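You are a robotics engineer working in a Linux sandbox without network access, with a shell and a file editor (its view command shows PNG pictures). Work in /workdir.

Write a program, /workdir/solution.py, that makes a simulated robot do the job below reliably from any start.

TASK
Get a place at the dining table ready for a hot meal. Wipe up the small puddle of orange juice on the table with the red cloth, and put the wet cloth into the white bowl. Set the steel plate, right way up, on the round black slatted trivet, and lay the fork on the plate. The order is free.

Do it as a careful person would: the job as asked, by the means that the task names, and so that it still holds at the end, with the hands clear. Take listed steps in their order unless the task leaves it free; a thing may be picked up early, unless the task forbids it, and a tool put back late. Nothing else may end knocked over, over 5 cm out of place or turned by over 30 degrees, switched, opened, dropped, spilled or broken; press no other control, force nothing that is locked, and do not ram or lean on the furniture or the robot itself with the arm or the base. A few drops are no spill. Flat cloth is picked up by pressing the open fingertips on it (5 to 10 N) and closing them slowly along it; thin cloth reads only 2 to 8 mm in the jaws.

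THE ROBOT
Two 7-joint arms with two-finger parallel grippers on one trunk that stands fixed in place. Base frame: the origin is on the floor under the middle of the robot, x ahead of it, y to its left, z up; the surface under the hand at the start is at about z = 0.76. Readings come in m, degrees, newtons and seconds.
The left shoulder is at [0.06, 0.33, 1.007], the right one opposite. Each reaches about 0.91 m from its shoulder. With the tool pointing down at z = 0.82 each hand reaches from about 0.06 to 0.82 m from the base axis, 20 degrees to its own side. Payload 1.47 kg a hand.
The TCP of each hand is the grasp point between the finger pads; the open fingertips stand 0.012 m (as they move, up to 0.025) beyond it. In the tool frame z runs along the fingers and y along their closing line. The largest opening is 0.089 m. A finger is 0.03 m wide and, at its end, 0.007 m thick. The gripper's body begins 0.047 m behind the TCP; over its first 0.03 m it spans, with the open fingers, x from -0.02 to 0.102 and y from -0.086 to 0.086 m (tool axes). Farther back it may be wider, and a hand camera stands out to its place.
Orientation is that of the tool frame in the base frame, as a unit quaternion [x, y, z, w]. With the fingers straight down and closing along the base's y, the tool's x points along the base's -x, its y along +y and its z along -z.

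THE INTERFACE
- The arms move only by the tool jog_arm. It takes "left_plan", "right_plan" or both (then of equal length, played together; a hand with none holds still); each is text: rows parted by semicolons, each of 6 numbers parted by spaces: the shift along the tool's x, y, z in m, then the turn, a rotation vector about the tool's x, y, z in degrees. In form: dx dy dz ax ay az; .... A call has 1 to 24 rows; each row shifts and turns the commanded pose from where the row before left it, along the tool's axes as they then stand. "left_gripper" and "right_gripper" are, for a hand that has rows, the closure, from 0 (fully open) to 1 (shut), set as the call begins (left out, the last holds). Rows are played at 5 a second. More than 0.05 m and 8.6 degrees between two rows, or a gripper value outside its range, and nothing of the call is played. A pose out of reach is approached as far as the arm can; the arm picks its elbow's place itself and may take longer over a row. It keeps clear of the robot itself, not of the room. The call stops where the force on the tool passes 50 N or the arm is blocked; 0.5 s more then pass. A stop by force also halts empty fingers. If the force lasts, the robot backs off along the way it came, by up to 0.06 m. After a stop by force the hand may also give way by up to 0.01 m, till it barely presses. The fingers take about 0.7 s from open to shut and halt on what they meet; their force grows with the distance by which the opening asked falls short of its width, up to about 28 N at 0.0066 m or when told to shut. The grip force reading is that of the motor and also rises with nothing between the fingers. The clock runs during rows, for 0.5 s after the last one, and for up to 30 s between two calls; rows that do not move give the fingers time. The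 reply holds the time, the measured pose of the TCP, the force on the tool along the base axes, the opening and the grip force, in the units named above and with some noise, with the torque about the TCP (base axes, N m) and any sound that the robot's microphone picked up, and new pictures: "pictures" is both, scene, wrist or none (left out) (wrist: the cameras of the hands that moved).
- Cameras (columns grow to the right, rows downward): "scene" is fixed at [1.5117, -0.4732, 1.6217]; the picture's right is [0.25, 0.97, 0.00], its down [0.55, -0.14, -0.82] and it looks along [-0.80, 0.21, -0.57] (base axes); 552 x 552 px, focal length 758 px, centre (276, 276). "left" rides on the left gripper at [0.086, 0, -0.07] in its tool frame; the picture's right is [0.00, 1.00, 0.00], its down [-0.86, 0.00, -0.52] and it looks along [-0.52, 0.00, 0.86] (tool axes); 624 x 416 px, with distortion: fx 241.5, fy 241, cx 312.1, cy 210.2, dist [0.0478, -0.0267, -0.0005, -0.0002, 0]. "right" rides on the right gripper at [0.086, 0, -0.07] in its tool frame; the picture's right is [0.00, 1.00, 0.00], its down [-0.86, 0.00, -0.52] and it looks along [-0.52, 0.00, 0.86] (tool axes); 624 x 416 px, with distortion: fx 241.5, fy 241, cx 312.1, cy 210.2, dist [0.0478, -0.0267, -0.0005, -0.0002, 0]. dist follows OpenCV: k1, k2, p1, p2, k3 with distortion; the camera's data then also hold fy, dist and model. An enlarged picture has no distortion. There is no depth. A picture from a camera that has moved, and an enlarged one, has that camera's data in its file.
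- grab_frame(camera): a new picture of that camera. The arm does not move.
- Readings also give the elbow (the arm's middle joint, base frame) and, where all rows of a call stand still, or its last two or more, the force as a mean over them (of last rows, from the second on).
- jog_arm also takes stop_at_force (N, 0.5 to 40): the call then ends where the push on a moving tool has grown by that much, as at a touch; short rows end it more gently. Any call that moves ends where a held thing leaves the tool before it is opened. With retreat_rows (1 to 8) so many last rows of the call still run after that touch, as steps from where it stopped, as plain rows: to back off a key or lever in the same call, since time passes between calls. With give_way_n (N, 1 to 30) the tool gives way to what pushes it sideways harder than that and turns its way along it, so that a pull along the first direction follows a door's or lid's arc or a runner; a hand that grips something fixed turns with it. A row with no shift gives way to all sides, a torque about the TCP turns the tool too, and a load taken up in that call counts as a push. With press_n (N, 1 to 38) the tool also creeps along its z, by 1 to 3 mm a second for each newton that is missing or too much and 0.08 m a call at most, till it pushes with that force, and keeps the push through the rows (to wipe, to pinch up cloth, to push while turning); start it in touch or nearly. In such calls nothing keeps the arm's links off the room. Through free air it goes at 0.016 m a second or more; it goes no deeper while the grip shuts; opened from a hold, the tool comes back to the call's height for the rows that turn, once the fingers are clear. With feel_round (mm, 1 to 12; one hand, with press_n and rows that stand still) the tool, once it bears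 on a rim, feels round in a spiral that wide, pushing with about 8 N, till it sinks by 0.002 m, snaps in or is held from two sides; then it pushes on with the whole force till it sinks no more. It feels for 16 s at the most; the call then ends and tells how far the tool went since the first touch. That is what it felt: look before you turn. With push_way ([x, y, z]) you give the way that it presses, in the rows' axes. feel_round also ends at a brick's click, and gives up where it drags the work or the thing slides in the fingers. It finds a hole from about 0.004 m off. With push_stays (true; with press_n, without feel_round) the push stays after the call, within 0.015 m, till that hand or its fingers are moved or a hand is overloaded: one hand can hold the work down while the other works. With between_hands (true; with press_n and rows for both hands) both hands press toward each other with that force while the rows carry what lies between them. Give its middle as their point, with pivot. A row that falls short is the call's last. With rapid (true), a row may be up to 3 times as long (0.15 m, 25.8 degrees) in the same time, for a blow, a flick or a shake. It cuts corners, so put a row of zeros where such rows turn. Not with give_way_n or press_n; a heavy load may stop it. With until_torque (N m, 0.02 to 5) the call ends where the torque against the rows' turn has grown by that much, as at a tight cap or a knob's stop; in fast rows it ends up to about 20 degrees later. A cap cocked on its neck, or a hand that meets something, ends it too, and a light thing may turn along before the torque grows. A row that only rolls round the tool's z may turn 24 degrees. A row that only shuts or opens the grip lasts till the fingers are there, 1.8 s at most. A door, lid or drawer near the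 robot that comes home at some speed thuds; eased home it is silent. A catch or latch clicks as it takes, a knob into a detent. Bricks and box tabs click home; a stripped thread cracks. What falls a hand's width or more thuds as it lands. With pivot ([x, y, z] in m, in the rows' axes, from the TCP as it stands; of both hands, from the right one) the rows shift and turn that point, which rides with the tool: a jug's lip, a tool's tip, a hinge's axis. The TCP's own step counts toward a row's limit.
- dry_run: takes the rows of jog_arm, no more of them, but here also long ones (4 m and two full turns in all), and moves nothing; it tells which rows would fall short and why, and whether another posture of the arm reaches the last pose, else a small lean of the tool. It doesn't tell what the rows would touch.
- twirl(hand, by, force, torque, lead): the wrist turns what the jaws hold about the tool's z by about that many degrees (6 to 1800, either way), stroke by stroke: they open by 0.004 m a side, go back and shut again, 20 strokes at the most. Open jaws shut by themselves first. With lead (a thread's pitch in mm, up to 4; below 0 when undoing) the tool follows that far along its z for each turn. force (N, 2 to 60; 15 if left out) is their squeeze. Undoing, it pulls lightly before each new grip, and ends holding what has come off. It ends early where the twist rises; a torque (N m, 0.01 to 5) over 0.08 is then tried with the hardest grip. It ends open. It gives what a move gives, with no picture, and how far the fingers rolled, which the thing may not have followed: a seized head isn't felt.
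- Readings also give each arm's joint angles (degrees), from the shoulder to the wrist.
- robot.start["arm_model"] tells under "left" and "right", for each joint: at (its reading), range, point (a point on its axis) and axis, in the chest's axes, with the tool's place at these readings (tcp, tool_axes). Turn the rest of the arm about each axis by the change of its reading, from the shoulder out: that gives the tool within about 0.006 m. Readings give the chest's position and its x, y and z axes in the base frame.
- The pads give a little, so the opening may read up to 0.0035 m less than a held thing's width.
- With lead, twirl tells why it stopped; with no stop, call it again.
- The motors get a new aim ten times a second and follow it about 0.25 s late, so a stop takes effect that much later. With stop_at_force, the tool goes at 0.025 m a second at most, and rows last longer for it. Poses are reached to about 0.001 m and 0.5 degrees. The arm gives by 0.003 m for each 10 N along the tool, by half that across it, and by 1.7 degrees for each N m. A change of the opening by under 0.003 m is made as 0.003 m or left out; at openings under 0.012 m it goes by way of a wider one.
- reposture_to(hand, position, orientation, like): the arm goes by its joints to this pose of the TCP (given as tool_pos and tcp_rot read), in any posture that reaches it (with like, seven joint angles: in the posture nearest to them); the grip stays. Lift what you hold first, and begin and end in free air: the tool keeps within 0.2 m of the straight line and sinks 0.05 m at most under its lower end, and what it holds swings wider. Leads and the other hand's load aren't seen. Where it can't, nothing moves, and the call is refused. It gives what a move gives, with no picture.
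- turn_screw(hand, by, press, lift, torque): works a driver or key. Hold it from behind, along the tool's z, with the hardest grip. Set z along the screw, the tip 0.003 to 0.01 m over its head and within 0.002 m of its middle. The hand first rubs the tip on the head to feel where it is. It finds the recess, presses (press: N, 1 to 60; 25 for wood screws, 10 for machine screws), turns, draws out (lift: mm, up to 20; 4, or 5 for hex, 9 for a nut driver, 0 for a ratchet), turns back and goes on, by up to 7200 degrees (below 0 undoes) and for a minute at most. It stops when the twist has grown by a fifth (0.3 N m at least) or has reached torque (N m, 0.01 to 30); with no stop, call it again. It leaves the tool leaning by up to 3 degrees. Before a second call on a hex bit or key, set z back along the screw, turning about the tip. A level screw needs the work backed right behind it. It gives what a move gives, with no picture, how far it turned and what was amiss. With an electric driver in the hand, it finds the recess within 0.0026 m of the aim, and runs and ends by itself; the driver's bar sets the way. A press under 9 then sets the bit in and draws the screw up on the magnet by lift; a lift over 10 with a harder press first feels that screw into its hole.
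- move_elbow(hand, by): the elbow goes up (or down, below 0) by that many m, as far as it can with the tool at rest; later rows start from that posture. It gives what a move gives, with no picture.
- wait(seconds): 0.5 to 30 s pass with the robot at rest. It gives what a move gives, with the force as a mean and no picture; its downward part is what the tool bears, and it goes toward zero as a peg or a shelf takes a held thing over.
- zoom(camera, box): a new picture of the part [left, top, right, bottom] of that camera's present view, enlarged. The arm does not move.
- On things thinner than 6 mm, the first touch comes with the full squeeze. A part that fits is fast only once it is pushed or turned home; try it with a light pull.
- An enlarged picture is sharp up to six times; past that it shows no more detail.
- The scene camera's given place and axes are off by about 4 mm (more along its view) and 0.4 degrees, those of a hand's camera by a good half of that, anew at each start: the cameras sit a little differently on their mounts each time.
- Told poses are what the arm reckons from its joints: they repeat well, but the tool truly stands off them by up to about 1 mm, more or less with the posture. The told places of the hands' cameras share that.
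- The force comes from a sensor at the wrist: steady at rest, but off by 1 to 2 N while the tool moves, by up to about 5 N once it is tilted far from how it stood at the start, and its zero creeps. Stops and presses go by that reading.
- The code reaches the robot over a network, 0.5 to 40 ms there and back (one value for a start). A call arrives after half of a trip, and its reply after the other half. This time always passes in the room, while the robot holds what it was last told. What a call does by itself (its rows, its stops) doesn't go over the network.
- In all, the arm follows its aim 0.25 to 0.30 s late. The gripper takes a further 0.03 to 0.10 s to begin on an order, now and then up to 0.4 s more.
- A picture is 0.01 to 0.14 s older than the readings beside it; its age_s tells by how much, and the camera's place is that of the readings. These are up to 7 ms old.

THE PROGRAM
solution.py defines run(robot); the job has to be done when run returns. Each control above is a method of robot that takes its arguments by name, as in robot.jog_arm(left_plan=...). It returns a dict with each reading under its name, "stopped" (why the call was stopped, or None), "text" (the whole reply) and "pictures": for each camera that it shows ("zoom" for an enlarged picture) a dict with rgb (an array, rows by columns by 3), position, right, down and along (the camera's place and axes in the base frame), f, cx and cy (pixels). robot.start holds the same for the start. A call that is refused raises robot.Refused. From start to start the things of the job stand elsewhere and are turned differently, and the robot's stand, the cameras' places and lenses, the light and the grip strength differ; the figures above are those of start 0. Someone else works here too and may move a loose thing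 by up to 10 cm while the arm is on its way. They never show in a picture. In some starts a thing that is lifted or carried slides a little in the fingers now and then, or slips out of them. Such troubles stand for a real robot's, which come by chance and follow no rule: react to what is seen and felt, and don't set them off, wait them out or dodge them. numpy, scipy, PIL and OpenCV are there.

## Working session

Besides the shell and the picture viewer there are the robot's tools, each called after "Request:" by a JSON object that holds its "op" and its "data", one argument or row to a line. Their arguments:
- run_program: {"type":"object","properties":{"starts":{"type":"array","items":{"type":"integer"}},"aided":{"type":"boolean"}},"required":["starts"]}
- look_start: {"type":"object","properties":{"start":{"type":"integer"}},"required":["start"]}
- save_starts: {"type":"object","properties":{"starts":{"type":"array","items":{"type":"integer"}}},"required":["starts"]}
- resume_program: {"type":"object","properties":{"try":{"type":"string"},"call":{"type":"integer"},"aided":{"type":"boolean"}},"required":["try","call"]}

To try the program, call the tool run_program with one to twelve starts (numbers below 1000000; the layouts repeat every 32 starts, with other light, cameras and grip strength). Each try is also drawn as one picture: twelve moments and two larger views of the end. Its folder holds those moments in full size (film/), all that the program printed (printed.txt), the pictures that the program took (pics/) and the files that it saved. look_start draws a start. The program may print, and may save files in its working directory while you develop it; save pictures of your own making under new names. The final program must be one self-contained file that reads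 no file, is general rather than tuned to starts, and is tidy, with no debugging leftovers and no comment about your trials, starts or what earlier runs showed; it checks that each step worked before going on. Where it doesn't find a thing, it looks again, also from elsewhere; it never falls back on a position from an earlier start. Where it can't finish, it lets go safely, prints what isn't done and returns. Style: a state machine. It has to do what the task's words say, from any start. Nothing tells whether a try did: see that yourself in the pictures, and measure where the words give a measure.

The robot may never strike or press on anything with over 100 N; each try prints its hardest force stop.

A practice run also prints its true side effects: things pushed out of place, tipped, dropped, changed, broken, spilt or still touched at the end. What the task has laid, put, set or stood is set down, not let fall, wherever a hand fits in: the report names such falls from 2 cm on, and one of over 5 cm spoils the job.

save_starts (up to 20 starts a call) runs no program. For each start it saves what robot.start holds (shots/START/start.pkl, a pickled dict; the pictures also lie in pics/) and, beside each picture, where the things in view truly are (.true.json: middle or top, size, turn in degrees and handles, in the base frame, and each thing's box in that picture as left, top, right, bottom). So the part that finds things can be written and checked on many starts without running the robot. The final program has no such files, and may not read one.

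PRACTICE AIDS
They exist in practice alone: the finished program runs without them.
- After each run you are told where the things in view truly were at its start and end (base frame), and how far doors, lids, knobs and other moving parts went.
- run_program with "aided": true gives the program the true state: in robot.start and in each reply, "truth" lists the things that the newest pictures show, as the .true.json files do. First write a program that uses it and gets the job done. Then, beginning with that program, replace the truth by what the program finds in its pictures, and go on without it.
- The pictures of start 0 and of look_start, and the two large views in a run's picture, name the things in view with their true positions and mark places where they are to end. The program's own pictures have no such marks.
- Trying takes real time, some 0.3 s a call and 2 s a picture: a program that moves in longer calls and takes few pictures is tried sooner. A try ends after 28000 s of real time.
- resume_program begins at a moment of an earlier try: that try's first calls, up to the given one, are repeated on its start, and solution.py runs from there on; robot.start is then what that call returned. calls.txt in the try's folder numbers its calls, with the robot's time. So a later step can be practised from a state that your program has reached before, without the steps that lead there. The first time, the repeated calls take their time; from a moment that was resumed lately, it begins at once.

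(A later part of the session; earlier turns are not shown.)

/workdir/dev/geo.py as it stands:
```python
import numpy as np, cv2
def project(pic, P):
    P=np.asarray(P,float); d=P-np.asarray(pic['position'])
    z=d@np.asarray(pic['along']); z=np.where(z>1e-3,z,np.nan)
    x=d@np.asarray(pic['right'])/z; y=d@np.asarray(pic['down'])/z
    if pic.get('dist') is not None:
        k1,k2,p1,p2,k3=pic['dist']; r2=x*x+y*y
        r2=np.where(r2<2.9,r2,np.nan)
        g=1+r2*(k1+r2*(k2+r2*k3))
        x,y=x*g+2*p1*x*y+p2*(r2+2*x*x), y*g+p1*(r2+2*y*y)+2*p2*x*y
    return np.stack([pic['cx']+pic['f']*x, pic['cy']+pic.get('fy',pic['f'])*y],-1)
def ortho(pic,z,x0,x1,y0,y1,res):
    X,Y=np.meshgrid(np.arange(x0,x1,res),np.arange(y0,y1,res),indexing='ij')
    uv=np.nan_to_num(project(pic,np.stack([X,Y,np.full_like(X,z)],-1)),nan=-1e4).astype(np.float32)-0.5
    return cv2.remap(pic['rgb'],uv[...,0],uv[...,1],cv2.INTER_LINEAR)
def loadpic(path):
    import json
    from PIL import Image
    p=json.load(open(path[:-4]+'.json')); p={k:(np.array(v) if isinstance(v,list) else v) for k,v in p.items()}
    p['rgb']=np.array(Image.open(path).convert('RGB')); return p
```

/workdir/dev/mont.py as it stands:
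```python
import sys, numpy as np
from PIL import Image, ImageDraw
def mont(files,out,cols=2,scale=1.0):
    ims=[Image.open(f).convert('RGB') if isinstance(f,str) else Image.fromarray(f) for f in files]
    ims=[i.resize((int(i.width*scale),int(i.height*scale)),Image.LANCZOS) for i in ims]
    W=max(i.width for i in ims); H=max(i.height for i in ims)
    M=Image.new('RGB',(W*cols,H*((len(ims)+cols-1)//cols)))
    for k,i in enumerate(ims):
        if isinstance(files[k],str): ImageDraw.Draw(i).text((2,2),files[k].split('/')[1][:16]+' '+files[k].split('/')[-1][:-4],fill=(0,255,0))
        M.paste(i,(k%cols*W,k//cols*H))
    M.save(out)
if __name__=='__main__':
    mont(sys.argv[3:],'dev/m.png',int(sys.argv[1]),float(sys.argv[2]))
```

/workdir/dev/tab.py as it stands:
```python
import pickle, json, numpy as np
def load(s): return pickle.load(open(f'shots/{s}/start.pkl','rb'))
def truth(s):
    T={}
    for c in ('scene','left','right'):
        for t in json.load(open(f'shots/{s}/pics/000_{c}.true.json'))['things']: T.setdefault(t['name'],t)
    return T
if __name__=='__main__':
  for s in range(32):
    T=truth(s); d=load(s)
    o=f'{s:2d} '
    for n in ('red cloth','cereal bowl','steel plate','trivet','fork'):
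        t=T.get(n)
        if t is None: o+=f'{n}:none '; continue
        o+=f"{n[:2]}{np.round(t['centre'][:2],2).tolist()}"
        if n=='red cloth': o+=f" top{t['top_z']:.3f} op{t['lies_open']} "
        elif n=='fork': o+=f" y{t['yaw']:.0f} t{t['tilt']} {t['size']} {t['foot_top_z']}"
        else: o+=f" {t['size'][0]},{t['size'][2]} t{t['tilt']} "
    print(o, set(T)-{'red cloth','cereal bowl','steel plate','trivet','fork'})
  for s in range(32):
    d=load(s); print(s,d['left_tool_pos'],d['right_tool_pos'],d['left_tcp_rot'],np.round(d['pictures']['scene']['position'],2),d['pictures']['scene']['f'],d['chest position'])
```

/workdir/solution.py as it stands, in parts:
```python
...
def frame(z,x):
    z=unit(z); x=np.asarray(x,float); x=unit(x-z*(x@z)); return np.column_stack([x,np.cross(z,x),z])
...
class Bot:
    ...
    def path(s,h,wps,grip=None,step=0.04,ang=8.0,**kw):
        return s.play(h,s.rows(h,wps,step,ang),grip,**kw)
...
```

```bash
cd /workdir; mkdir -p src; cat > src/a_head.py <<'E'
"""Get a place at the dining table ready for a hot meal.

The steel plate goes on the trivet and the fork on the plate; the puddle is wiped up with
the red cloth, which then goes into the bowl.  A state machine runs these steps.  Each step
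looks just before it acts and again afterwards, and is repeated if it has not worked.
Lengths are in metres, in the robot's base frame; angles are in degrees unless noted.
"""
from collections import Counter, namedtuple

import cv2
import numpy as np
from scipy import ndimage, signal
from scipy.spatial.transform import Rotation as Rot

UP = np.array([0.0, 0.0, 1.0])
SIDES = ("right", "left")
TABLE = 0.76
WORK_AREA = ((0.15, -0.80), (1.15, 0.50))
FULL_OPENING = 0.0887

Round = namedtuple("Round", "name radius height")
PLATE = Round("plate", 0.115, 0.026)
TRIVET = Round("trivet", 0.090, 0.017)
BOWL = Round("bowl", 0.074, 0.067)
FORK_LENGTH = 0.195


class StepFailed(Exception):
    """A step cannot go on from here; the state machine decides what comes next."""


# ---------------------------------------------------------------- geometry

def unit(v):
    v = np.asarray(v, float)
    return v / np.linalg.norm(v)


def at(xy, z):
    return np.array([xy[0], xy[1], z], float)


def heading(angle):
    """The level unit vector at this angle from the base's x."""
    return np.array([np.cos(np.radians(angle)), np.sin(np.radians(angle)), 0.0])


def bearing(v):
    return np.degrees(np.arctan2(v[1], v[0]))


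def gap(a, b):
    """Distance between two points as seen from above."""
    return float(np.hypot(a[0] - b[0], a[1] - b[1]))


def turn(axis, angle):
    return Rot.from_rotvec(unit(axis) * np.radians(angle)).as_matrix()


def tool_axes(along, camera_side):
    """The tool frame whose fingers point `along`, with the camera toward `camera_side`."""
    z = unit(along)
    x = unit(camera_side - z * (z @ camera_side))
    return np.column_stack([x, np.cross(z, x), z])


def between(start, end, step, turn_step):
    """Evenly spaced poses that lead from one pose (left out) to another."""
    (p0, R0), (p1, R1) = start, end
    swing = Rot.from_matrix(R0.T @ R1).as_rotvec()
    n = int(np.ceil(max(np.linalg.norm(p1 - p0) / step,
                        np.degrees(np.linalg.norm(swing)) / turn_step, 1.0)))
    return [(p0 + (p1 - p0) * i / n, R0 @ Rot.from_rotvec(swing * i / n).as_matrix())
            for i in range(1, n + 1)]


# ---------------------------------------------------------------- the robot's shape

def tip_reach(opening):
    """How far the fingertips stand beyond the TCP; they swing on a 55 mm link."""
    return float(np.sqrt(0.055 ** 2 - (opening / 2 - 0.0089) ** 2)) - 0.030


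def finger_balls(opening):
    """The fingers as balls (x, y, z, radius) in the tool frame."""
    y, tip = opening / 2, tip_reach(opening)
    return np.array([(x, s * (y + 0.005), tip - back, 0.009)
                     for s in (-1, 1) for x in (-0.008, 0.008)
                     for back in (0.008, 0.020, 0.032, 0.044)])


def gripper_balls(opening):
    """Finger links and housing as balls in the tool frame."""
    y, tip = opening / 2, tip_reach(opening)
    links = [(x, s * (y + out), tip - back, r) for s in (-1, 1) for x in (-0.008, 0.008)
             for out, back, r in ((0.014, 0.046, 0.014), (0.022, 0.060, 0.015),
                                  (0.034, 0.074, 0.016))]
    return np.array(links + [(0, -0.025, -0.088, 0.043), (0, 0.025, -0.088, 0.043),
                             (-0.015, 0, -0.12, 0.05)])


CAMERA_BALLS = np.array([(0.090, 0, -0.076, 0.028), (0.06, 0, -0.11, 0.02)])
CAMERA_PLACE = np.array([0.086, 0.0, -0.07])


def placed(balls, p, R):
    return np.column_stack([p + balls[:, :3] @ R.T, balls[:, 3]])


class Kinematics:
    """One arm's joint model, in the base frame; joint angles are in radians."""

    def __init__(self, start, side):
        model = start["arm_model"][side]
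        origin, chest = np.array(start["chest position"]), np.array(start["chest axes"])
        self.zero = np.radians(model["at"])
        self.low, self.high = np.radians(model["range"]).T
        self.points = origin + np.array(model["point"]) @ chest
        self.axes = np.array([unit(a) for a in np.array(model["axis"]) @ chest])
        self.tcp = origin + np.array(model["tcp"]) @ chest
        self.tool = Rot.from_matrix((np.array(model["tool_axes"]) @ chest).T).as_matrix()
        self.shoulder = self.points[0]
        self.cross = np.array([np.cross(np.eye(3), a) for a in self.axes])

    def forward(self, q):
        """TCP position and axes, and each joint's point and axis."""
        d = (q - self.zero)[:, None, None]
        turns = np.eye(3) + np.sin(d) * self.cross + (1 - np.cos(d)) * (self.cross @ self.cross)
        R, t = np.eye(3), np.zeros(3)
        points, axes = np.empty((7, 3)), np.empty((7, 3))
        for i in range(7):
            points[i], axes[i] = R @ self.points[i] + t, R @ self.axes[i]
            R = R @ turns[i]
            t = points[i] - R @ self.points[i]
        return R @ self.tcp + t, R @ self.tool, points, axes

    def solve(self, p, R, q, steps=25):
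        """The posture near q that reaches the pose, or None."""
        for _ in range(steps):
            p0, R0, points, axes = self.forward(q)
            error = np.r_[p - p0, 0.3 * Rot.from_matrix(R @ R0.T).as_rotvec()]
            size = np.linalg.norm(error)
            if size < 5e-4:
                return q
            J = np.vstack([np.cross(axes, p0 - points).T, 0.3 * axes.T])
            step = J.T @ np.linalg.solve(J @ J.T + (1e-5 + 0.02 * size) * np.eye(6), error)
            q = q + step * min(1.0, 0.5 / np.abs(step).max())
        return None

    def margin(self, q):
        """Degrees left to the nearest joint limit, or to a stretched elbow."""
        return np.degrees(min((q - self.low).min(), (self.high - q).min(), q[3] - 0.5))

    def posture(self, p, R):
        """An elbow-up posture for the pose that is clear of the joint limits, or None."""
        wrist = p - 0.2 * R[:, 2] - self.shoulder
        reach = np.hypot(wrist[0], wrist[1])
        if np.linalg.norm(wrist) > 0.74:
            return None
        q = np.array([np.arctan2(wrist[1], wrist[0]) * self.axes[0][2], 2.2 * reach - 0.75,
                      0.0, 2.9 - 2.5 * reach, 0.0, 1.0, 0.0])
        _, R0, _, axes = self.forward(q)
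        roll = Rot.from_matrix(R @ R0.T).as_quat(canonical=True)
        q[6] = 2 * np.arctan2(roll[:3] @ axes[6], roll[3])
        q = self.solve(p, R, q, steps=40)
        if q is None:
            return None
        q = (q + np.pi) % (2 * np.pi) - np.pi
        return q if self.margin(q) > 10 else None

    def link_balls(self, q):
        """The arm from the wrist back to the shoulder as balls in the base frame."""
        _, R, points, _ = self.forward(q)
        chain = [points[6], points[6] - 0.097 * R[:, 2], points[5], points[3], self.shoulder]
        return np.array([(*(a + (b - a) * t), 0.058) for a, b in zip(chain, chain[1:])
                         for t in np.linspace(0, 1, 2 + int(np.linalg.norm(b - a) / 0.07))])

    def stand_balls(self):
        return np.array([(*(self.shoulder - UP * drop), 0.07) for drop in (0, 0.08, 0.16, 0.24)])

E
cat > src/b_vision.py <<'E'

# ---------------------------------------------------------------- pictures

class View:
    """A picture with its camera's data and the parts of the robot that may hide things."""

    def __init__(self, picture, robot_balls):
        self.data = picture
        self.balls = robot_balls
        self.position = np.array(picture["position"], float)
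        self.axes = np.array([picture["right"], picture["down"], picture["along"]], float)
        self.rgb = np.asarray(picture["rgb"])[..., :3].astype(np.float32)
        points = Grid(*WORK_AREA, 0.008).points(TABLE)
        colours = self.sample(points)[self.sees(points)]
        if len(colours) < 30:
            colours = self.rgb.reshape(-1, 3)
        level = colours.min(axis=1)
        self.rgb /= np.median(colours[level >= np.percentile(level, 60)], axis=0) + 1e-3

    def project(self, points):
        """Pixel coordinates; points behind or far beside the camera come out negative."""
        c = self.data
        local = (np.asarray(points, float) - self.position) @ self.axes.T
        depth = np.maximum(local[..., 2], 1e-6)
        x, y = local[..., 0] / depth, local[..., 1] / depth
        outside = x * x + y * y > 2.6
        x, y = np.where(outside, 0.0, x), np.where(outside, 0.0, y)
        if c.get("dist") is not None:
            k1, k2, p1, p2, k3 = c["dist"]
            r2 = x * x + y * y
            gain = 1 + r2 * (k1 + r2 * (k2 + r2 * k3))
            x, y = (x * gain + 2 * p1 * x * y + p2 * (r2 + 2 * x * x),
                    y * gain + 2 * p2 * x * y + p1 * (r2 + 2 * y * y))
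        pixels = np.stack([c["cx"] + c["f"] * x, c["cy"] + c.get("fy", c["f"]) * y], axis=-1)
        return np.where(outside[..., None], -100.0, pixels)

    def sees(self, points):
        """Which points lie in the picture, with no part of the robot in front of them."""
        pixels = self.project(points)
        size = np.array(self.rgb.shape[1::-1])
        seen = ((pixels > 2) & (pixels < size - 2)).all(axis=-1)
        rays = np.asarray(points, float) - self.position
        lengths = np.linalg.norm(rays, axis=-1)
        for ball in self.balls:
            to_ball = ball[:3] - self.position
            tangent = to_ball @ to_ball - (1.08 * ball[3]) ** 2
            if tangent > 0:
                along = rays @ to_ball / lengths
                seen &= (along < np.sqrt(tangent)) | (along > lengths)
        return seen

    def sample(self, points, blur=0.0):
        """Colours at a 2-D array of points, scaled so that the table top is about 1."""
        rgb = cv2.GaussianBlur(self.rgb, (0, 0), blur) if blur > 0.5 else self.rgb
        pixels = (self.project(points) - 0.5).astype(np.float32)
        return cv2.remap(rgb, pixels[..., 0], pixels[..., 1], cv2.INTER_LINEAR,
                         borderMode=cv2.BORDER_REPLICATE)

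    def pixel_size(self, point):
        return float(np.linalg.norm(point - self.position)) / self.data["f"]

    def from_above(self, grid, z):
        """The picture laid out on a level plane: its colours, and which cells are seen."""
        points = grid.points(z)
        middle = points[grid.shape[0] // 2, grid.shape[1] // 2]
        rgb = self.sample(points, 0.4 * grid.cell / self.pixel_size(middle))
        coarse = self.sees(points[::3, ::3]).astype(np.uint8)
        seen = cv2.resize(coarse, grid.shape[::-1], interpolation=cv2.INTER_NEAREST)
        return rgb, cv2.erode(seen, np.ones((3, 3), np.uint8)) > 0


class Grid:
    """Square cells over a part of the table; rows run along x and columns along y."""

    def __init__(self, low, high, cell):
        self.low, self.cell = np.array(low, float), cell
        self.shape = tuple(int(n) for n in np.ceil((np.array(high) - self.low) / cell))

    @classmethod
    def around(cls, point, reach, cell):
        return cls(np.array(point[:2]) - reach, np.array(point[:2]) + reach, cell)

    def place(self, cells):
        return self.low + np.asarray(cells) * self.cell

    def points(self, z):
        xy = self.place(np.moveaxis(np.indices(self.shape), 0, -1))
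        return np.dstack([xy, np.full(self.shape, z)])

    def distance(self, point):
        return np.linalg.norm(self.points(0.0)[..., :2] - point[:2], axis=-1)

    def disc(self, radius):
        n = 2 * max(1, int(round(radius / self.cell))) + 1
        return cv2.getStructuringElement(cv2.MORPH_ELLIPSE, (n, n))

    def grow(self, mask, by):
        return cv2.dilate(mask.astype(np.uint8), self.disc(by)) > 0

    def shrink(self, mask, by):
        return cv2.erode(mask.astype(np.uint8), self.disc(by)) > 0


def is_table(rgb):
    level = rgb.mean(axis=-1)
    return (level > 0.55) & (np.ptp(rgb, axis=-1) < 0.17 * level)


def is_red(rgb):
    r, g, b = np.moveaxis(rgb, -1, 0)
    return (r > 1.55 * g + 0.02) & (r > 1.55 * b + 0.02) & (g - b < 0.3 * (r - b))


def is_orange(rgb):
    r, g, b = np.moveaxis(rgb, -1, 0)
    return (r > 0.6) & (r - b > 0.2 * r) & (g - b > 0.25 * (r - b)) & (g - b < 0.75 * (r - b))


def patches(mask, grid, least_area):
    """The connected parts of a mask that are at least this large, each as a mask."""
    count, labels, stats, _ = cv2.connectedComponentsWithStats(mask.astype(np.uint8))
    return [labels == i for i in range(1, count)
            if stats[i, cv2.CC_STAT_AREA] * grid.cell ** 2 >= least_area]


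def share(mask, within):
    return float((mask & within).sum()) / max(int(within.sum()), 1)


# ---------------------------------------------------------------- finding round things

def summed(image, kernel):
    return signal.fftconvolve(image, kernel, mode="same")


def rim_evidence(rgb, seen, radius, cell):
    """For each cell: how much of a circle round it is an edge, and how much of it is seen."""
    level = cv2.GaussianBlur(np.log(rgb.mean(axis=-1) + 0.1), (0, 0), 0.8)
    slope = np.gradient(level, axis=0) + 1j * np.gradient(level, axis=1)
    edges = seen * slope ** 2 / (np.abs(slope) ** 2 + 0.02 ** 2)
    n = int(radius / cell) + 3
    spokes = np.add.outer(np.arange(-n, n + 1), 1j * np.arange(-n, n + 1))
    ring = np.exp(-0.5 * (np.abs(spokes) - radius / cell) ** 2)
    ring /= ring.sum()
    match = summed(edges, ring * np.exp(-2j * np.angle(spokes))).real
    return match, summed(seen.astype(float), ring)


def face_evidence(rgb, seen, thing, grid):
    """For each cell: how well the disc round it has the thing's shade."""
    level = rgb.mean(axis=-1)
    if thing is TRIVET:
        fits = level < 0.55
    else:
        fits = (level > (0.6 if thing is BOWL else 0.36)) | is_red(rgb)
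    disc = grid.disc(0.9 * thing.radius).astype(float)
    return summed(1.0 * (fits & seen), disc) / (summed(1.0 * seen, disc) + 0.02 * disc.sum())


def find_round(views, thing, others=(), near=None, reach=0.13):
    """Where the views agree on a rim of the thing's size and height: (centre, score)."""
    grid = Grid(*WORK_AREA, 0.003) if near is None else Grid.around(near, reach + 0.13, 0.003)
    votes, weight = np.zeros(grid.shape), np.full(grid.shape, 0.3)
    for view in views:
        rgb, seen = view.from_above(grid, TABLE + thing.height)
        match, visible = rim_evidence(rgb, seen, thing.radius, grid.cell)
        vote = match * np.clip(face_evidence(rgb, seen, thing, grid) / 0.7, 0, 1)
        votes += 0.8 * ndimage.maximum_filter(vote, size=5) + 0.2 * vote
        weight += visible
    score = votes / weight
    for centre, radius in others:
        score[grid.distance(centre) < radius + 0.3 * thing.radius] = 0
    if near is not None:
        score[grid.distance(near) > reach] = 0
    best = np.unravel_index(np.argmax(score), grid.shape)
    return grid.place(best), float(score[best])


# ---------------------------------------------------------------- finding cloth and puddle

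Patch = namedtuple("Patch", "centre points area")


def as_patch(mask, grid):
    points = grid.place(np.argwhere(mask))
    return Patch(points.mean(axis=0), points, len(points) * grid.cell ** 2)


def find_cloth(view, grid):
    """The largest red patch that lies on the table, or None."""
    rgb, seen = view.from_above(grid, TABLE + 0.012)
    red = grid.shrink(grid.grow(is_red(rgb) & seen, 0.005), 0.005)
    table, found = is_table(rgb), []
    for mask in patches(red, grid, 0.003):
        border = grid.grow(mask, 0.035) & ~grid.grow(mask, 0.015)
        if share(table, border & seen) > 0.5 and share(seen, border) > 0.35:
            found.append((as_patch(mask, grid), share(seen, border)))
    return max(found, key=lambda f: f[0].area, default=None)


def find_juice(view, grid, least_area):
    """The smooth orange patches that have bare table round them."""
    rgb, seen = view.from_above(grid, TABLE)
    orange = is_orange(rgb) & seen
    table, found = is_table(rgb), []
    for mask in patches(grid.shrink(grid.grow(orange, 0.006), 0.006), grid, least_area):
        mask = ndimage.binary_fill_holes(mask)
        patch = as_patch(mask, grid)
        border = grid.grow(mask, 0.025) & ~grid.grow(mask, 0.010) & seen
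        smooth = share(rgb[..., 0] > 0.6, mask) > 0.95
        if patch.area < 0.008 and smooth and share(table, border) > 0.7:
            found.append(patch)
    return found

E
cat > dev/build.sh <<'E'
cd /workdir; cat src/*.py > solution.py
E
cat > dev/common.py <<'E'
import sys, glob, os, time; sys.path.insert(0,'/workdir/dev')
from tab import load, truth
from mont import mont
from geo import loadpic
for f in sorted(glob.glob('/workdir/src/*.py')): exec(compile(open(f).read(),f,'exec'))
np.set_printoptions(precision=3,suppress=True,linewidth=200)
STARTS=sorted(int(s) for s in os.listdir('/workdir/shots'))
def start_views(d):
    K={h:Kinematics(d,h) for h in SIDES}; V={}
    for cam in ('scene','right','left'):
        B=[]
        for h in SIDES:
            p=np.array(d[h+'_tool_pos']); R=Rot.from_quat(d[h+'_tcp_rot']).as_matrix(); w=d[h+'_gripper_width']
            B+=[placed(finger_balls(w),p,R),placed(gripper_balls(w),p,R),K[h].stand_balls()]
            if h!=cam: B+=[placed(CAMERA_BALLS,p,R),K[h].link_balls(np.radians(d[h+'_joint angles']))]
        V[cam]=View(d['pictures'][cam],np.vstack(B))
    return V
def u8(rgb,seen=None):
    o=np.clip(rgb*190,0,255).astype(np.uint8)
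    if seen is not None: o[~seen]=(o[~seen]*0.6+np.array([0,0,100])).astype(np.uint8)
    return o
E
cat > dev/t1.py <<'E'
from common import *
G=Grid(*WORK_AREA,0.003); rows=[]
for s in STARTS:
    t0=time.time(); d=load(s); T=truth(s); V=start_views(d); vs=list(V.values())
    tr,a=find_round(vs,TRIVET); pl,b=find_round(vs,PLATE); bo,c=find_round(vs,BOWL,[(tr,0.09),(pl,0.115)])
    e=[gap(x,T[n]['centre'])*1000 for x,n in ((tr,'trivet'),(pl,'steel plate'),(bo,'cereal bowl'))]
    cl=[find_cloth(v,G) for v in vs]; ju=[find_juice(v,G,0.0008) for v in vs]
    print(s,'err',np.round(e).astype(int),'sc %.2f %.2f %.2f'%(a,b,c),'cloth',[None if x is None else (round(gap(x[0].centre,T['red cloth']['centre'])*1000),round(x[0].area*1e4)) for x in cl],'juice',[[(*np.round(p.centre*100).astype(int).tolist(),round(p.area*1e4)) for p in j] for j in ju])
print(time.time()-t0)
E
python3 dev/t1.py
```

```text
0 err [4 1 4] sc 0.80 0.67 0.63 cloth [(13, 305), (9, 270), (20, 280)] juice [[(63, -31, 32)], [(63, -31, 31), (110, -16, 56)], [(63, -30, 32)]]
1 err [3 4 3] sc 0.81 0.65 0.57 cloth [(23, 284), (12, 277), (66, 117)] juice [[(70, -1, 29)], [(71, -2, 30)], [(71, -2, 29)]]
2 err [1 1 3] sc 0.81 0.64 0.58 cloth [(13, 298), (12, 293), (68, 103)] juice [[(71, -2, 16)], [(72, -2, 32)], [(71, -2, 29)]]
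3 err [1 0 4] sc 0.80 0.68 0.61 cloth [(12, 297), (7, 274), (64, 123)] juice [[(71, -2, 22)], [(72, -2, 29)], [(71, -2, 30)]]
4 err [2 2 4] sc 0.81 0.68 0.64 cloth [(13, 259), (10, 268), (68, 96)] juice [[(71, -2, 32)], [(113, -47, 23)], [(71, -2, 31), (94, 35, 22)]]
5 err [4 5 7] sc 0.76 0.59 0.57 cloth [(20, 295), (5, 262), (3, 300)] juice [[(64, -30, 25)], [], [(62, -32, 18)]]
6 err [2 2 4] sc 0.82 0.63 0.63 cloth [(8, 283), (18, 260), (60, 125)] juice [[(71, -7, 34)], [(71, -7, 30)], [(71, -7, 32)]]
7 err [7 5 7] sc 0.79 0.62 0.64 cloth [(9, 272), (11, 267), (75, 82)] juice [[(70, 2, 31)], [(71, 2, 24)], [(71, 3, 27)]]
8 err [3 2 3] sc 0.81 0.68 0.59 cloth [(25, 295), (11, 259), (60, 126)] juice [[(71, -1, 12)], [(71, -2, 28)], [(71, -2, 29)]]
9 err [4 1 5] sc 0.80 0.69 0.64 cloth [(13, 278), (12, 274), (41, 196)] juice [[(65, 49, 8), (71, -2, 31)], [(71, -2, 31)], [(71, -2, 30)]]
10 err [5 2 5] sc 0.81 0.62 0.59 cloth [(15, 286), (9, 247), (78, 85)] juice [[(71, 3, 30)], [(112, -42, 36)], [(71, 3, 28)]]
11 err [3 3 3] sc 0.74 0.68 0.63 cloth [(4, 280), (12, 277), (73, 93)] juice [[(71, 2, 31)], [(71, 2, 20)], [(71, 3, 30), (93, 41, 48)]]
12 err [11  5  5] sc 0.65 0.64 0.60 cloth [(3, 257), (10, 284), (67, 111)] juice [[(72, -3, 31)], [(72, -2, 31)], [(71, -2, 31)]]
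13 err [11  3  3] sc 0.76 0.70 0.67 cloth [(4, 276), (11, 279), (66, 100)] juice [[(65, 49, 15), (71, -3, 32)], [(71, -3, 15)], [(71, -2, 31)]]
14 err [ 9 11  6] sc 0.74 0.66 0.56 cloth [(27, 298), (12, 297), (57, 144)] juice [[(70, -1, 32)], [(72, -3, 16)], [(71, -2, 30), (92, 36, 78)]]
15 err [1 4 3] sc 0.79 0.66 0.61 cloth [(17, 289), (6, 284), (42, 191)] juice [[(71, -2, 28)], [], [(72, -2, 31), (94, 35, 19)]]
16 err [ 8 13  9] sc 0.79 0.62 0.62 cloth [(14, 275), (7, 267), (18, 265)] juice [[(62, -31, 32)], [(62, -31, 32)], [(63, -31, 32)]]
17 err [4 4 5] sc 0.82 0.68 0.59 cloth [(22, 282), (16, 268), (35, 210)] juice [[(70, 3, 29)], [(71, 2, 27), (112, -41, 29)], [(71, 3, 31)]]
18 err [1 4 4] sc 0.81 0.70 0.62 cloth [(12, 292), (12, 267), (10, 289)] juice [[(63, -30, 32)], [(63, -30, 31), (102, 21, 70)], [(62, -31, 26)]]
19 err [5 7 7] sc 0.80 0.65 0.53 cloth [(26, 279), (10, 283), (45, 177)] juice [[(71, -1, 30)], [(72, -3, 18)], [(71, -2, 29), (92, 34, 12)]]
20 err [4 5 8] sc 0.80 0.68 0.63 cloth [(13, 293), (4, 283), (65, 115)] juice [[(70, -3, 31)], [(71, -3, 25)], [(71, -2, 31)]]
21 err [4 7 4] sc 0.79 0.61 0.55 cloth [(28, 284), (12, 271), (6, 294)] juice [[(63, -29, 15)], [(63, -30, 31), (112, -17, 18)], [(63, -31, 32)]]
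22 err [2 1 6] sc 0.81 0.62 0.57 cloth [(9, 294), (10, 274), (66, 106)] juice [[(71, -2, 31)], [(71, -3, 29)], [(71, -2, 27)]]
23 err [1 3 5] sc 0.77 0.66 0.62 cloth [(15, 284), (11, 250), None] juice [[(71, -7, 31)], [], [(70, -6, 13)]]
24 err [1 1 3] sc 0.78 0.64 0.55 cloth [(13, 276), (13, 278), (55, 149)] juice [[(70, -2, 31)], [(71, -2, 30)], [(72, -2, 31)]]
25 err [1 2 2] sc 0.81 0.64 0.57 cloth [(14, 289), (7, 288), (56, 145)] juice [[(71, -2, 31)], [(71, -2, 31)], [(71, -2, 29), (92, 35, 55)]]
26 err [4 3 2] sc 0.79 0.68 0.64 cloth [(16, 299), (8, 254), (60, 128)] juice [[(71, -2, 32)], [(71, -2, 30), (112, -47, 40)], [(71, -2, 30)]]
27 err [2 2 2] sc 0.81 0.68 0.57 cloth [(19, 295), (20, 262), (60, 122)] juice [[(70, -7, 30)], [(71, -8, 17)], [(71, -7, 31)]]
28 err [1 7 6] sc 0.80 0.66 0.61 cloth [(12, 288), (10, 275), (47, 197)] juice [[(62, -30, 32)], [(63, -30, 32), (102, 22, 52), (112, -18, 13)], [(63, -30, 31)]]
29 err [6 4 4] sc 0.75 0.66 0.61 cloth [(10, 263), (14, 278), (67, 105)] juice [[(72, -2, 31)], [(71, -2, 31)], [(72, -2, 31), (94, 35, 17)]]
30 err [8 8 4] sc 0.79 0.64 0.63 cloth [(6, 272), (8, 271), (10, 293)] juice [[(63, -31, 32), (92, -9, 29)], [(62, -32, 14), (111, -16, 33)], [(63, -31, 26)]]
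31 err [2 4 2] sc 0.79 0.58 0.48 cloth [(28, 285), (11, 279), (79, 65)] juice [[(71, -6, 26)], [(71, -8, 23)], [(72, -7, 24)]]
100 err [4 3 4] sc 0.82 0.67 0.60 cloth [(10, 286), (18, 265), (59, 118)] juice [[(71, -2, 31)], [(70, -2, 29), (113, -45, 25)], [(71, -2, 30)]]
101 err [7 8 4] sc 0.78 0.65 0.58 cloth [(4, 284), (10, 269), (13, 267)] juice [[(63, -31, 29)], [(62, -32, 19), (111, -17, 13)], [(62, -30, 16)]]
102 err [5 4 4] sc 0.73 0.62 0.59 cloth [(13, 295), (10, 238), (32, 199)] juice [[(72, -7, 32)], [(70, -6, 13)], [(70, 48, 75), (71, -8, 28), (93, 31, 78)]]
103 err [3 1 1] sc 0.83 0.66 0.62 cloth [(10, 270), (12, 269), (47, 173)] juice [[(71, 3, 31), (102, -45, 52)], [(71, 3, 30)], [(71, 3, 31), (93, 41, 61)]]
104 err [1 5 4] sc 0.82 0.65 0.62 cloth [(16, 267), (11, 275), (52, 165)] juice [[(71, -2, 32)], [(71, -2, 31)], [(71, -2, 31), (93, 35, 28)]]
105 err [6 3 6] sc 0.81 0.66 0.60 cloth [(19, 274), (18, 257), (40, 181)] juice [[(70, -2, 32)], [(71, -2, 29)], [(72, -3, 31)]]
106 err [4 4 2] sc 0.77 0.66 0.60 cloth [(7, 281), (21, 256), (65, 116)] juice [[(71, 3, 31)], [(70, 1, 14)], [(71, 3, 30)]]
107 err [1 3 1] sc 0.80 0.67 0.64 cloth [(11, 279), (12, 277), None] juice [[(71, 3, 31)], [(72, 2, 21)], [(71, 5, 10)]]
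108 err [4 3 2] sc 0.82 0.69 0.63 cloth [(12, 269), (12, 267), (56, 143)] juice [[(71, -2, 31)], [(71, -2, 30)], [(71, -2, 30), (92, 35, 63)]]
109 err [6 3 6] sc 0.77 0.71 0.62 cloth [(10, 296), (11, 273), (58, 141)] juice [[(71, -2, 31)], [(71, -3, 25)], [(72, -2, 31)]]
110 err [2 4 3] sc 0.82 0.61 0.57 cloth [(13, 279), (11, 264), (57, 165)] juice [[(71, -2, 31)], [(71, -2, 29)], [(71, -2, 29)]]
111 err [2 3 3] sc 0.80 0.67 0.63 cloth [(16, 302), (12, 264), (40, 197)] juice [[(71, -2, 31)], [(113, -46, 27)], [(71, -2, 30)]]
112 err [4 7 6] sc 0.76 0.60 0.59 cloth [(15, 288), (8, 267), (26, 256)] juice [[(62, -30, 32)], [(62, -31, 20)], [(63, -30, 30)]]
113 err [5 8 3] sc 0.78 0.67 0.60 cloth [(13, 283), (5, 251), (76, 49)] juice [[(71, 3, 32)], [(70, 4, 14)], [(71, 4, 18)]]
114 err [4 4 0] sc 0.81 0.62 0.61 cloth [(11, 272), (23, 226), (26, 255)] juice [[(63, -31, 31)], [(63, -30, 31)], [(63, -31, 31)]]
115 err [4 6 8] sc 0.72 0.60 0.54 cloth [(28, 288), (17, 258), (90, 48)] juice [[(70, 0, 9)], [(70, -3, 28), (113, -44, 11)], [(71, 0, 19)]]
116 err [1 4 1] sc 0.79 0.65 0.59 cloth [(15, 296), (14, 280), (88, 42)] juice [[(70, -1, 15)], [(71, -2, 30)], [(71, -1, 22)]]
117 err [2 7 3] sc 0.80 0.64 0.60 cloth [(26, 286), (14, 279), (17, 270)] juice [[(63, -29, 24)], [(63, -30, 32)], [(63, -31, 31)]]
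118 err [2 4 5] sc 0.76 0.65 0.56 cloth [(18, 271), (5, 282), (88, 37)] juice [[(71, -1, 31)], [(72, -4, 13), (113, -47, 19)], [(71, -1, 22)]]
119 err [5 4 4] sc 0.78 0.56 0.46 cloth [(12, 260), (8, 262), (72, 72)] juice [[(72, -7, 31)], [(71, -8, 29)], [(68, 47, 59), (71, -7, 25)]]
0.5236256122589111
```

```bash
cd /workdir; cat > src/c_fork.py <<'E'

# ---------------------------------------------------------------- finding the fork

Stick = namedtuple("Stick", "centre axis length")


def stands_out(rgb, grid):
    """Relative contrast of narrow things against what lies round them, and that ground."""
    size = 2 * int(0.028 / grid.cell) + 1
    ground = cv2.medianBlur(np.clip(rgb * 180, 0, 255).astype(np.uint8), size) / 180.0
    contrast = np.abs(rgb - ground).max(axis=-1) / (ground.mean(axis=-1) + 0.05)
    return contrast, ground


def find_sticks(view, grid):
    """Straight, narrow things on the bare table that are about as long as the fork."""
    rgb, seen = view.from_above(grid, TABLE + 0.006)
    contrast, ground = stands_out(rgb, grid)
    usable = seen & is_table(ground)
    odd = np.where(usable, np.clip((contrast - 0.04) / 0.10, 0, 1), 0.0)
    coarse = Grid(grid.low, grid.place(grid.shape), 2 * grid.cell)
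    odd, usable = (cv2.resize(m.astype(np.float32), coarse.shape[::-1], interpolation=cv2.INTER_AREA)
                   for m in (odd, usable))
    n = int(0.135 / coarse.cell)
    x, y = (np.indices((2 * n + 1, 2 * n + 1)) - n) * coarse.cell
    angles, scores = np.arange(0, 180, 5), []
    clutter = np.maximum(odd, 0.5 * (1 - usable))
    for angle in angles:
        c, s, _ = heading(angle)
        along, across = np.abs(c * x + s * y), np.abs(c * y - s * x)
        body = (along < FORK_LENGTH / 2) * np.clip((0.0065 - across) / 0.003, 0, 1)
        halo = (along < 0.125) & (across < 0.030) & ((across > 0.018) | (along > 0.105))
        scores.append(summed(odd, body / body.sum()) - summed(clutter, halo / halo.sum()))
    best, which = np.max(scores, axis=0), np.argmax(scores, axis=0)
    found = []
    while best.max() > 0.2 and len(found) < 4:
        cell = np.unravel_index(np.argmax(best), best.shape)
        found.append((Stick(coarse.place(cell), heading(angles[which[cell]])[:2], FORK_LENGTH), float(best[cell])))
        best[coarse.distance(found[-1][0].centre) < 0.1] = 0
    return found

E
cat > dev/t2.py <<'E'
from common import *
G=Grid(*WORK_AREA,0.0015); rows=[]; out=[]
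for s in STARTS:
    t0=time.time(); d=load(s); T=truth(s); V=start_views(d); vs=list(V.values()); f=T['fork']
    o=f'{s}: '
    for v in vs:
        c=find_sticks(v,G)
        o+=' '.join((f"*{sc:.2f}/{gap(k.centre,f['centre'])*1000:.0f}" if gap(k.centre,f['centre'])<0.05 else f"{sc:.2f}({k.centre[0]:.1f},{k.centre[1]:.1f})") for k,sc in c)+' | '
    print(o)
print(time.time()-t0)
E
python3 dev/t2.py
```

```text
0: *0.90/10 0.46(0.4,-0.5) 0.41(0.7,-0.1) 0.37(0.4,-0.4) | *0.91/3 0.64(0.5,-0.7) 0.49(0.4,-0.1) 0.46(0.4,-0.4) | *0.95/2 0.48(0.4,-0.0) 0.42(0.7,-0.1) 0.42(0.4,-0.1) | 
1: *0.87/11 0.55(0.9,-0.3) 0.41(0.7,0.1) 0.41(0.6,-0.3) | 0.48(0.5,-0.2) 0.46(0.4,-0.1) 0.42(0.7,-0.2) 0.39(0.4,-0.2) | *0.89/1 0.50(0.5,-0.1) 0.47(0.4,-0.0) 0.41(0.8,0.1) | 
2: *0.85/5 0.68(0.9,-0.4) 0.55(0.7,0.0) 0.40(0.3,-0.1) | 0.56(0.3,-0.1) 0.46(0.5,-0.1) 0.39(0.6,-0.2) 0.38(0.9,-0.3) | *0.85/6 0.46(0.4,0.0) 0.44(0.7,0.1) 0.43(0.3,-0.1) | 
3: *0.91/4 0.62(0.9,-0.4) 0.49(0.7,0.0) 0.36(0.7,-0.3) | 0.54(1.1,-0.5) 0.48(0.5,-0.2) 0.47(0.4,-0.1) 0.39(0.7,0.2) | *0.91/1 0.53(0.5,-0.1) 0.48(0.4,-0.1) 0.45(0.7,0.0) | 
4: *0.89/7 0.48(0.7,-0.2) 0.43(0.7,0.1) 0.36(0.6,-0.3) | *0.73/11 0.50(0.9,-0.4) 0.49(0.5,-0.2) 0.40(0.3,-0.2) | *0.87/3 0.51(0.5,-0.1) 0.44(0.7,-0.3) 0.39(0.7,0.1) | 
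5: *0.78/9 0.70(0.5,-0.7) 0.48(0.4,-0.2) 0.42(0.5,-0.8) | *0.84/7 0.74(0.5,-0.7) 0.40(0.4,-0.4) 0.39(0.6,-0.1) | *0.83/4 0.45(0.4,-0.2) 0.40(0.6,-0.1) 0.39(0.4,-0.0) | 
6: *0.87/4 0.43(0.7,-0.3) 0.41(0.7,0.1) 0.39(0.5,0.0) | *0.62/40 0.48(0.4,-0.2) 0.44(0.5,-0.3) 0.38(0.7,-0.3) | *0.87/2 0.53(0.5,-0.2) 0.48(0.4,-0.1) 0.46(0.7,-0.4) | 
7: 0.84(0.9,-0.3) *0.83/9 0.44(0.5,-0.1) 0.42(0.6,-0.3) | *0.70/4 0.48(0.5,-0.1) 0.45(0.9,-0.3) 0.45(0.4,-0.1) | *0.85/8 0.60(0.5,-0.1) 0.50(0.4,-0.0) 0.44(0.4,-0.2) | 
8: *0.86/7 0.73(0.9,-0.4) 0.52(0.7,0.1) 0.40(0.6,-0.5) | *0.57/4 0.50(0.5,-0.2) 0.46(0.4,-0.1) 0.38(0.6,-0.2) | *0.94/2 0.49(0.4,-0.1) 0.47(0.7,0.0) 0.40(0.3,-0.2) | 
9: *0.87/4 0.49(0.5,-0.2) 0.49(0.5,-0.1) 0.41(0.7,0.1) | 0.48(0.4,-0.1) 0.48(0.5,-0.2) 0.45(0.7,-0.2) 0.33(0.9,-0.3) | *0.76/10 0.52(0.5,-0.1) 0.49(0.4,-0.1) 0.40(0.7,0.1) | 
10: *0.90/4 0.43(0.7,0.2) 0.43(0.9,-0.3) 0.39(0.6,-0.2) | *0.90/3 0.58(1.1,-0.5) 0.53(0.6,-0.2) 0.50(0.5,-0.1) | *0.89/8 0.58(0.5,-0.1) 0.51(0.4,-0.1) 0.45(0.4,-0.2) | 
11: *0.87/8 0.53(0.7,-0.2) 0.52(0.5,-0.1) 0.44(0.7,-0.3) | *0.65/17 0.48(0.9,-0.3) 0.45(0.5,-0.1) 0.43(1.1,-0.5) | *0.89/7 0.52(0.5,-0.1) 0.46(0.7,-0.3) 0.44(0.3,-0.1) | 
12: *0.90/18 0.45(0.7,-0.2) 0.44(0.5,-0.2) 0.44(0.7,-0.3) | 0.52(0.4,-0.1) 0.48(0.5,-0.2) 0.42(0.7,-0.2) 0.37(0.9,-0.3) | *0.86/4 0.50(0.5,-0.1) 0.44(0.7,-0.3) 0.41(0.5,-0.2) | 
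13: *0.88/13 0.52(0.5,-0.1) 0.48(0.5,-0.2) 0.45(0.7,-0.3) | *0.89/6 0.51(0.5,-0.2) 0.50(0.9,-0.4) 0.41(0.5,0.1) | *0.92/2 0.52(0.5,-0.1) 0.44(0.4,-0.1) 0.44(0.7,-0.3) | 
14: *0.85/16 0.61(0.9,-0.4) 0.44(0.8,0.1) 0.38(0.7,-0.3) | 0.48(1.1,-0.5) 0.47(0.5,-0.2) 0.38(0.9,-0.3) 0.36(0.6,-0.2) | *0.88/2 0.51(0.4,-0.0) 0.44(0.5,-0.1) 0.42(0.8,0.1) | 
15: *0.87/5 0.72(0.9,-0.4) 0.43(0.5,-0.2) 0.42(0.6,0.1) | *0.78/2 0.63(1.1,-0.5) 0.49(0.9,-0.4) 0.48(0.5,-0.2) | *0.82/2 0.54(0.5,-0.2) 0.50(0.4,-0.1) 0.43(0.4,-0.3) | 
16: *0.83/9 0.62(0.5,-0.7) 0.48(0.4,-0.5) 0.40(0.7,-0.2) | *0.76/6 0.63(0.5,-0.7) 0.46(0.4,-0.4) 0.44(0.4,-0.2) | *0.67/14 0.47(0.4,-0.1) 0.37(0.5,-0.2) 0.31(0.6,-0.1) | 
17: *0.87/12 0.47(0.9,-0.3) 0.40(0.9,0.1) 0.39(0.7,0.2) | 0.66(1.1,-0.5) 0.54(0.5,-0.1) 0.44(0.6,-0.2) 0.38(0.3,-0.1) | *0.78/3 0.52(0.4,0.0) 0.46(0.5,-0.0) 0.40(0.5,-0.1) | 
18: *0.90/4 0.67(0.5,-0.7) 0.45(0.4,-0.1) 0.42(0.4,-0.4) | *0.93/7 0.68(0.5,-0.7) 0.48(0.4,-0.1) 0.46(0.6,-0.1) | *0.89/3 0.46(0.4,-0.1) 0.44(0.4,-0.2) 0.39(0.5,-0.3) | 
19: *0.89/14 0.41(0.8,0.1) 0.40(0.9,-0.3) 0.35(0.6,-0.2) | 0.44(0.5,-0.2) 0.42(1.1,-0.5) 0.40(0.9,-0.3) 0.37(0.4,-0.1) | *0.91/2 0.46(0.5,-0.1) 0.42(0.8,0.1) 0.42(0.4,-0.0) | 
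20: *0.88/10 0.71(0.9,-0.4) 0.49(0.6,-0.3) 0.43(0.7,-0.3) | *0.93/3 0.58(0.9,-0.4) 0.47(0.5,-0.2) 0.43(0.6,-0.1) | *0.88/8 0.48(0.4,-0.1) 0.44(0.6,-0.1) 0.43(0.5,-0.2) | 
21: *0.87/17 0.70(0.5,-0.7) 0.52(0.4,-0.2) 0.40(0.7,-0.1) | *0.91/5 0.68(0.5,-0.7) 0.46(0.5,-0.4) 0.44(0.4,-0.2) | *0.87/4 0.47(0.4,-0.2) 0.41(0.4,-0.5) 0.41(0.5,-0.3) | 
22: *0.90/2 0.66(0.9,-0.4) 0.44(0.7,-0.3) 0.42(0.6,0.2) | 0.49(0.4,-0.1) 0.47(0.5,-0.2) 0.42(0.6,-0.2) 0.31(0.6,-0.3) | *0.83/11 0.52(0.4,-0.0) 0.51(0.5,-0.1) 0.42(0.4,-0.2) | 
23: *0.89/2 0.43(0.6,0.1) 0.40(0.6,-0.1) 0.38(0.6,-0.3) | *0.95/5 0.56(0.9,-0.4) 0.46(0.5,-0.2) 0.42(0.6,0.1) | *0.93/2 0.51(0.5,-0.2) 0.42(0.6,-0.1) 0.40(0.6,0.1) | 
24: *0.85/19 0.70(0.9,-0.4) 0.47(0.7,-0.3) 0.47(0.6,0.0) | *0.87/5 0.50(1.1,-0.5) 0.46(0.4,-0.1) 0.40(0.5,0.2) | *0.93/1 0.43(0.7,-0.3) 0.42(0.5,-0.0) 0.41(0.5,0.2) | 
25: *0.86/4 0.70(0.9,-0.4) 0.42(0.6,-0.3) 0.38(0.7,-0.3) | 0.49(0.5,-0.1) *0.46/43 0.43(0.4,-0.0) 0.38(0.7,-0.2) | *0.93/4 0.49(0.5,-0.1) 0.43(0.5,-0.2) 0.43(0.4,-0.0) | 
26: *0.89/8 0.46(0.4,-0.2) 0.46(0.7,-0.3) 0.46(0.6,-0.3) | *0.95/9 0.62(0.9,-0.4) 0.50(0.6,-0.2) 0.43(0.6,-0.3) | 0.51(0.5,-0.1) *0.45/13 0.40(0.5,-0.2) 0.38(0.4,-0.0) | 
27: *0.81/4 0.67(0.9,-0.4) 0.42(0.6,0.1) 0.40(0.6,-0.5) | *0.70/16 0.48(0.5,-0.2) 0.47(0.9,-0.4) 0.46(1.1,-0.6) | *0.89/1 0.52(0.5,-0.2) 0.47(0.4,-0.1) 0.43(0.6,0.1) | 
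28: *0.88/9 0.66(0.5,-0.7) 0.42(0.8,-0.4) 0.40(0.4,-0.4) | 0.70(0.5,-0.7) 0.47(0.5,-0.4) *0.45/4 0.44(0.4,-0.2) | 0.51(0.4,-0.1) 0.47(0.4,-0.3) 0.30(0.8,-0.5) 0.23(0.7,-0.4) | 
29: *0.86/9 0.51(0.5,-0.1) 0.50(0.6,-0.2) 0.45(0.7,0.0) | 0.48(0.5,-0.2) 0.40(0.4,-0.1) 0.38(0.6,-0.2) 0.35(0.3,-0.1) | *0.87/3 0.45(0.5,-0.1) 0.45(0.7,-0.3) 0.44(0.5,-0.2) | 
30: *0.88/5 0.64(0.5,-0.7) 0.49(0.4,-0.4) 0.41(0.4,-0.3) | *0.91/5 0.76(0.5,-0.7) 0.49(0.4,-0.3) 0.44(0.4,-0.2) | *0.89/3 0.47(0.4,-0.1) 0.44(0.4,-0.5) 0.38(0.4,-0.2) | 
31: *0.89/12 0.64(0.9,-0.4) 0.39(0.9,0.1) 0.38(0.7,-0.3) | 0.49(1.1,-0.6) 0.46(0.4,-0.2) 0.45(0.5,-0.3) 0.36(0.9,-0.4) | *0.88/5 0.56(0.5,-0.2) 0.48(0.4,-0.2) 0.44(0.7,-0.4) | 
100: *0.92/3 0.59(0.9,-0.4) 0.46(0.7,-0.2) 0.45(0.5,-0.1) | *0.55/21 0.47(0.5,-0.2) 0.46(0.4,-0.1) 0.37(0.7,-0.2) | *0.81/7 0.50(0.4,-0.1) 0.41(0.5,-0.2) 0.37(0.7,0.1) | 
101: *0.82/10 0.66(0.5,-0.7) 0.40(0.4,-0.5) 0.40(0.6,-0.1) | *0.83/2 0.70(0.5,-0.7) 0.41(0.4,-0.4) 0.39(0.6,-0.1) | *0.82/5 0.53(0.4,-0.2) 0.43(0.4,-0.0) 0.40(0.4,-0.4) | 
102: *0.85/8 0.44(0.9,-0.4) 0.43(0.7,0.1) 0.40(0.6,-0.3) | *0.90/11 0.55(1.1,-0.6) 0.51(0.9,-0.4) 0.45(0.5,-0.3) | *0.87/2 0.52(0.4,-0.1) 0.47(0.5,-0.2) 0.42(0.4,-0.3) | 
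103: *0.86/2 0.76(0.9,-0.3) 0.50(0.5,-0.2) 0.43(0.4,-0.1) | *0.61/1 0.48(0.5,-0.2) 0.45(0.4,-0.0) 0.44(0.7,-0.2) | *0.81/13 0.51(0.5,-0.1) 0.50(0.4,-0.0) 0.40(0.7,0.1) | 
104: *0.91/2 0.50(0.7,-0.2) 0.39(0.7,0.0) 0.37(0.7,0.3) | *0.61/7 0.48(0.5,-0.1) 0.45(0.7,-0.2) 0.42(0.4,-0.2) | *0.88/7 0.46(0.4,-0.1) 0.45(0.7,0.0) 0.41(0.5,-0.2) | 
105: *0.87/17 0.73(0.9,-0.4) 0.47(0.5,-0.1) 0.43(0.4,-0.2) | 0.49(0.5,-0.2) 0.48(0.4,-0.1) 0.41(0.7,-0.2) 0.40(0.7,-0.4) | *0.78/21 0.55(0.5,-0.1) 0.46(0.4,-0.1) 0.44(0.7,0.1) | 
106: *0.82/7 0.51(0.5,-0.2) 0.50(0.7,-0.3) 0.47(0.7,-0.2) | *0.87/10 0.52(0.5,-0.1) 0.46(0.4,-0.1) 0.45(0.9,-0.3) | *0.91/5 0.56(0.5,-0.1) 0.50(0.4,-0.1) 0.43(0.4,-0.2) | 
107: *0.88/2 0.52(0.7,-0.2) 0.48(0.5,-0.1) 0.45(0.7,-0.3) | *0.75/4 0.49(1.1,-0.5) 0.47(0.5,-0.1) 0.45(0.9,-0.3) | *0.85/4 0.52(0.5,-0.1) 0.41(0.7,0.2) 0.39(0.7,-0.3) | 
108: *0.85/3 0.75(0.9,-0.4) 0.49(0.5,-0.1) 0.44(0.3,-0.1) | 0.49(0.4,-0.1) 0.46(0.5,-0.2) 0.45(1.1,-0.5) 0.40(0.7,-0.2) | *0.85/4 0.53(0.5,-0.1) 0.42(0.5,-0.2) 0.42(0.4,-0.1) | 
109: *0.88/2 0.69(0.9,-0.4) 0.43(0.7,0.1) 0.43(0.6,-0.3) | *0.86/6 0.47(0.5,-0.2) 0.40(0.4,-0.1) 0.38(0.9,-0.3) | *0.90/6 0.56(0.5,-0.1) 0.44(0.4,-0.0) 0.41(0.5,-0.2) | 
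110: *0.83/5 0.66(0.9,-0.4) 0.47(0.5,-0.1) 0.45(0.4,-0.2) | 0.50(0.5,-0.2) 0.45(0.4,-0.0) 0.39(0.6,-0.2) 0.37(0.9,-0.3) | *0.88/6 0.48(0.5,-0.1) 0.45(0.4,-0.0) 0.41(0.5,-0.2) | 
111: *0.91/4 0.66(0.9,-0.4) 0.44(0.6,0.1) 0.39(0.6,-0.3) | *0.92/5 0.55(1.1,-0.5) 0.49(0.9,-0.4) 0.49(0.5,-0.2) | *0.91/4 0.52(0.4,-0.1) 0.52(0.5,-0.2) 0.42(0.6,0.1) | 
112: *0.87/7 0.63(0.5,-0.7) 0.43(0.7,-0.2) 0.41(0.4,-0.4) | 0.73(0.5,-0.7) *0.47/42 0.43(0.4,-0.2) 0.37(1.1,-0.5) | *0.65/14 0.43(0.4,-0.1) 0.31(0.6,-0.1) 0.30(0.9,-0.1) | 
113: *0.92/4 0.52(0.6,-0.2) 0.50(0.9,-0.3) 0.43(0.7,-0.3) | 0.49(0.9,-0.3) 0.47(0.5,-0.1) 0.41(0.6,-0.2) 0.41(1.1,-0.5) | *0.79/6 0.52(0.5,-0.1) 0.47(0.4,0.0) 0.41(0.9,0.1) | 
114: *0.92/4 0.74(0.5,-0.7) 0.47(0.4,-0.4) 0.43(0.5,-0.3) | *0.90/6 0.60(0.5,-0.7) 0.48(0.4,-0.4) 0.46(0.3,-0.4) | *0.85/7 0.49(0.4,-0.1) 0.40(0.5,-0.3) 0.36(0.9,-0.1) | 
115: *0.79/17 0.65(0.9,-0.3) 0.42(0.8,0.1) 0.40(0.6,-0.3) | 0.45(0.5,-0.2) 0.44(0.4,-0.1) 0.36(0.7,-0.2) 0.36(0.9,-0.3) | *0.89/9 0.52(0.5,-0.1) 0.39(0.3,-0.1) 0.39(0.8,0.1) | 
116: *0.89/10 0.69(0.9,-0.4) 0.42(0.6,0.1) 0.41(0.6,-0.1) | *0.94/9 0.45(0.5,-0.2) 0.45(0.6,-0.1) 0.41(0.6,0.1) | *0.88/6 0.48(0.5,-0.1) 0.42(0.6,-0.1) 0.40(0.5,-0.2) | 
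117: *0.87/13 0.72(0.5,-0.7) 0.40(0.7,-0.1) 0.38(0.5,-0.3) | 0.63(0.5,-0.7) *0.60/7 0.47(0.4,-0.3) 0.47(0.4,-0.4) | *0.86/7 0.50(0.4,-0.1) 0.47(1.0,0.3) 0.45(0.5,-0.3) | 
118: *0.85/10 0.46(0.6,-0.2) 0.45(0.7,-0.3) 0.42(0.5,-0.2) | 0.53(0.4,-0.1) 0.49(1.1,-0.5) 0.44(0.7,-0.2) 0.43(0.4,-0.2) | *0.83/14 0.52(0.4,-0.1) 0.44(0.6,0.2) 0.39(0.8,0.1) | 
119: *0.84/7 0.58(0.6,-0.3) 0.52(0.9,-0.4) 0.49(0.7,-0.4) | *0.95/5 0.50(0.5,-0.2) 0.47(0.4,-0.1) 0.46(0.7,-0.3) | *0.85/5 0.57(0.4,-0.1) 0.45(0.5,-0.1) 0.41(0.6,0.1) | 
1.0990827083587646
```

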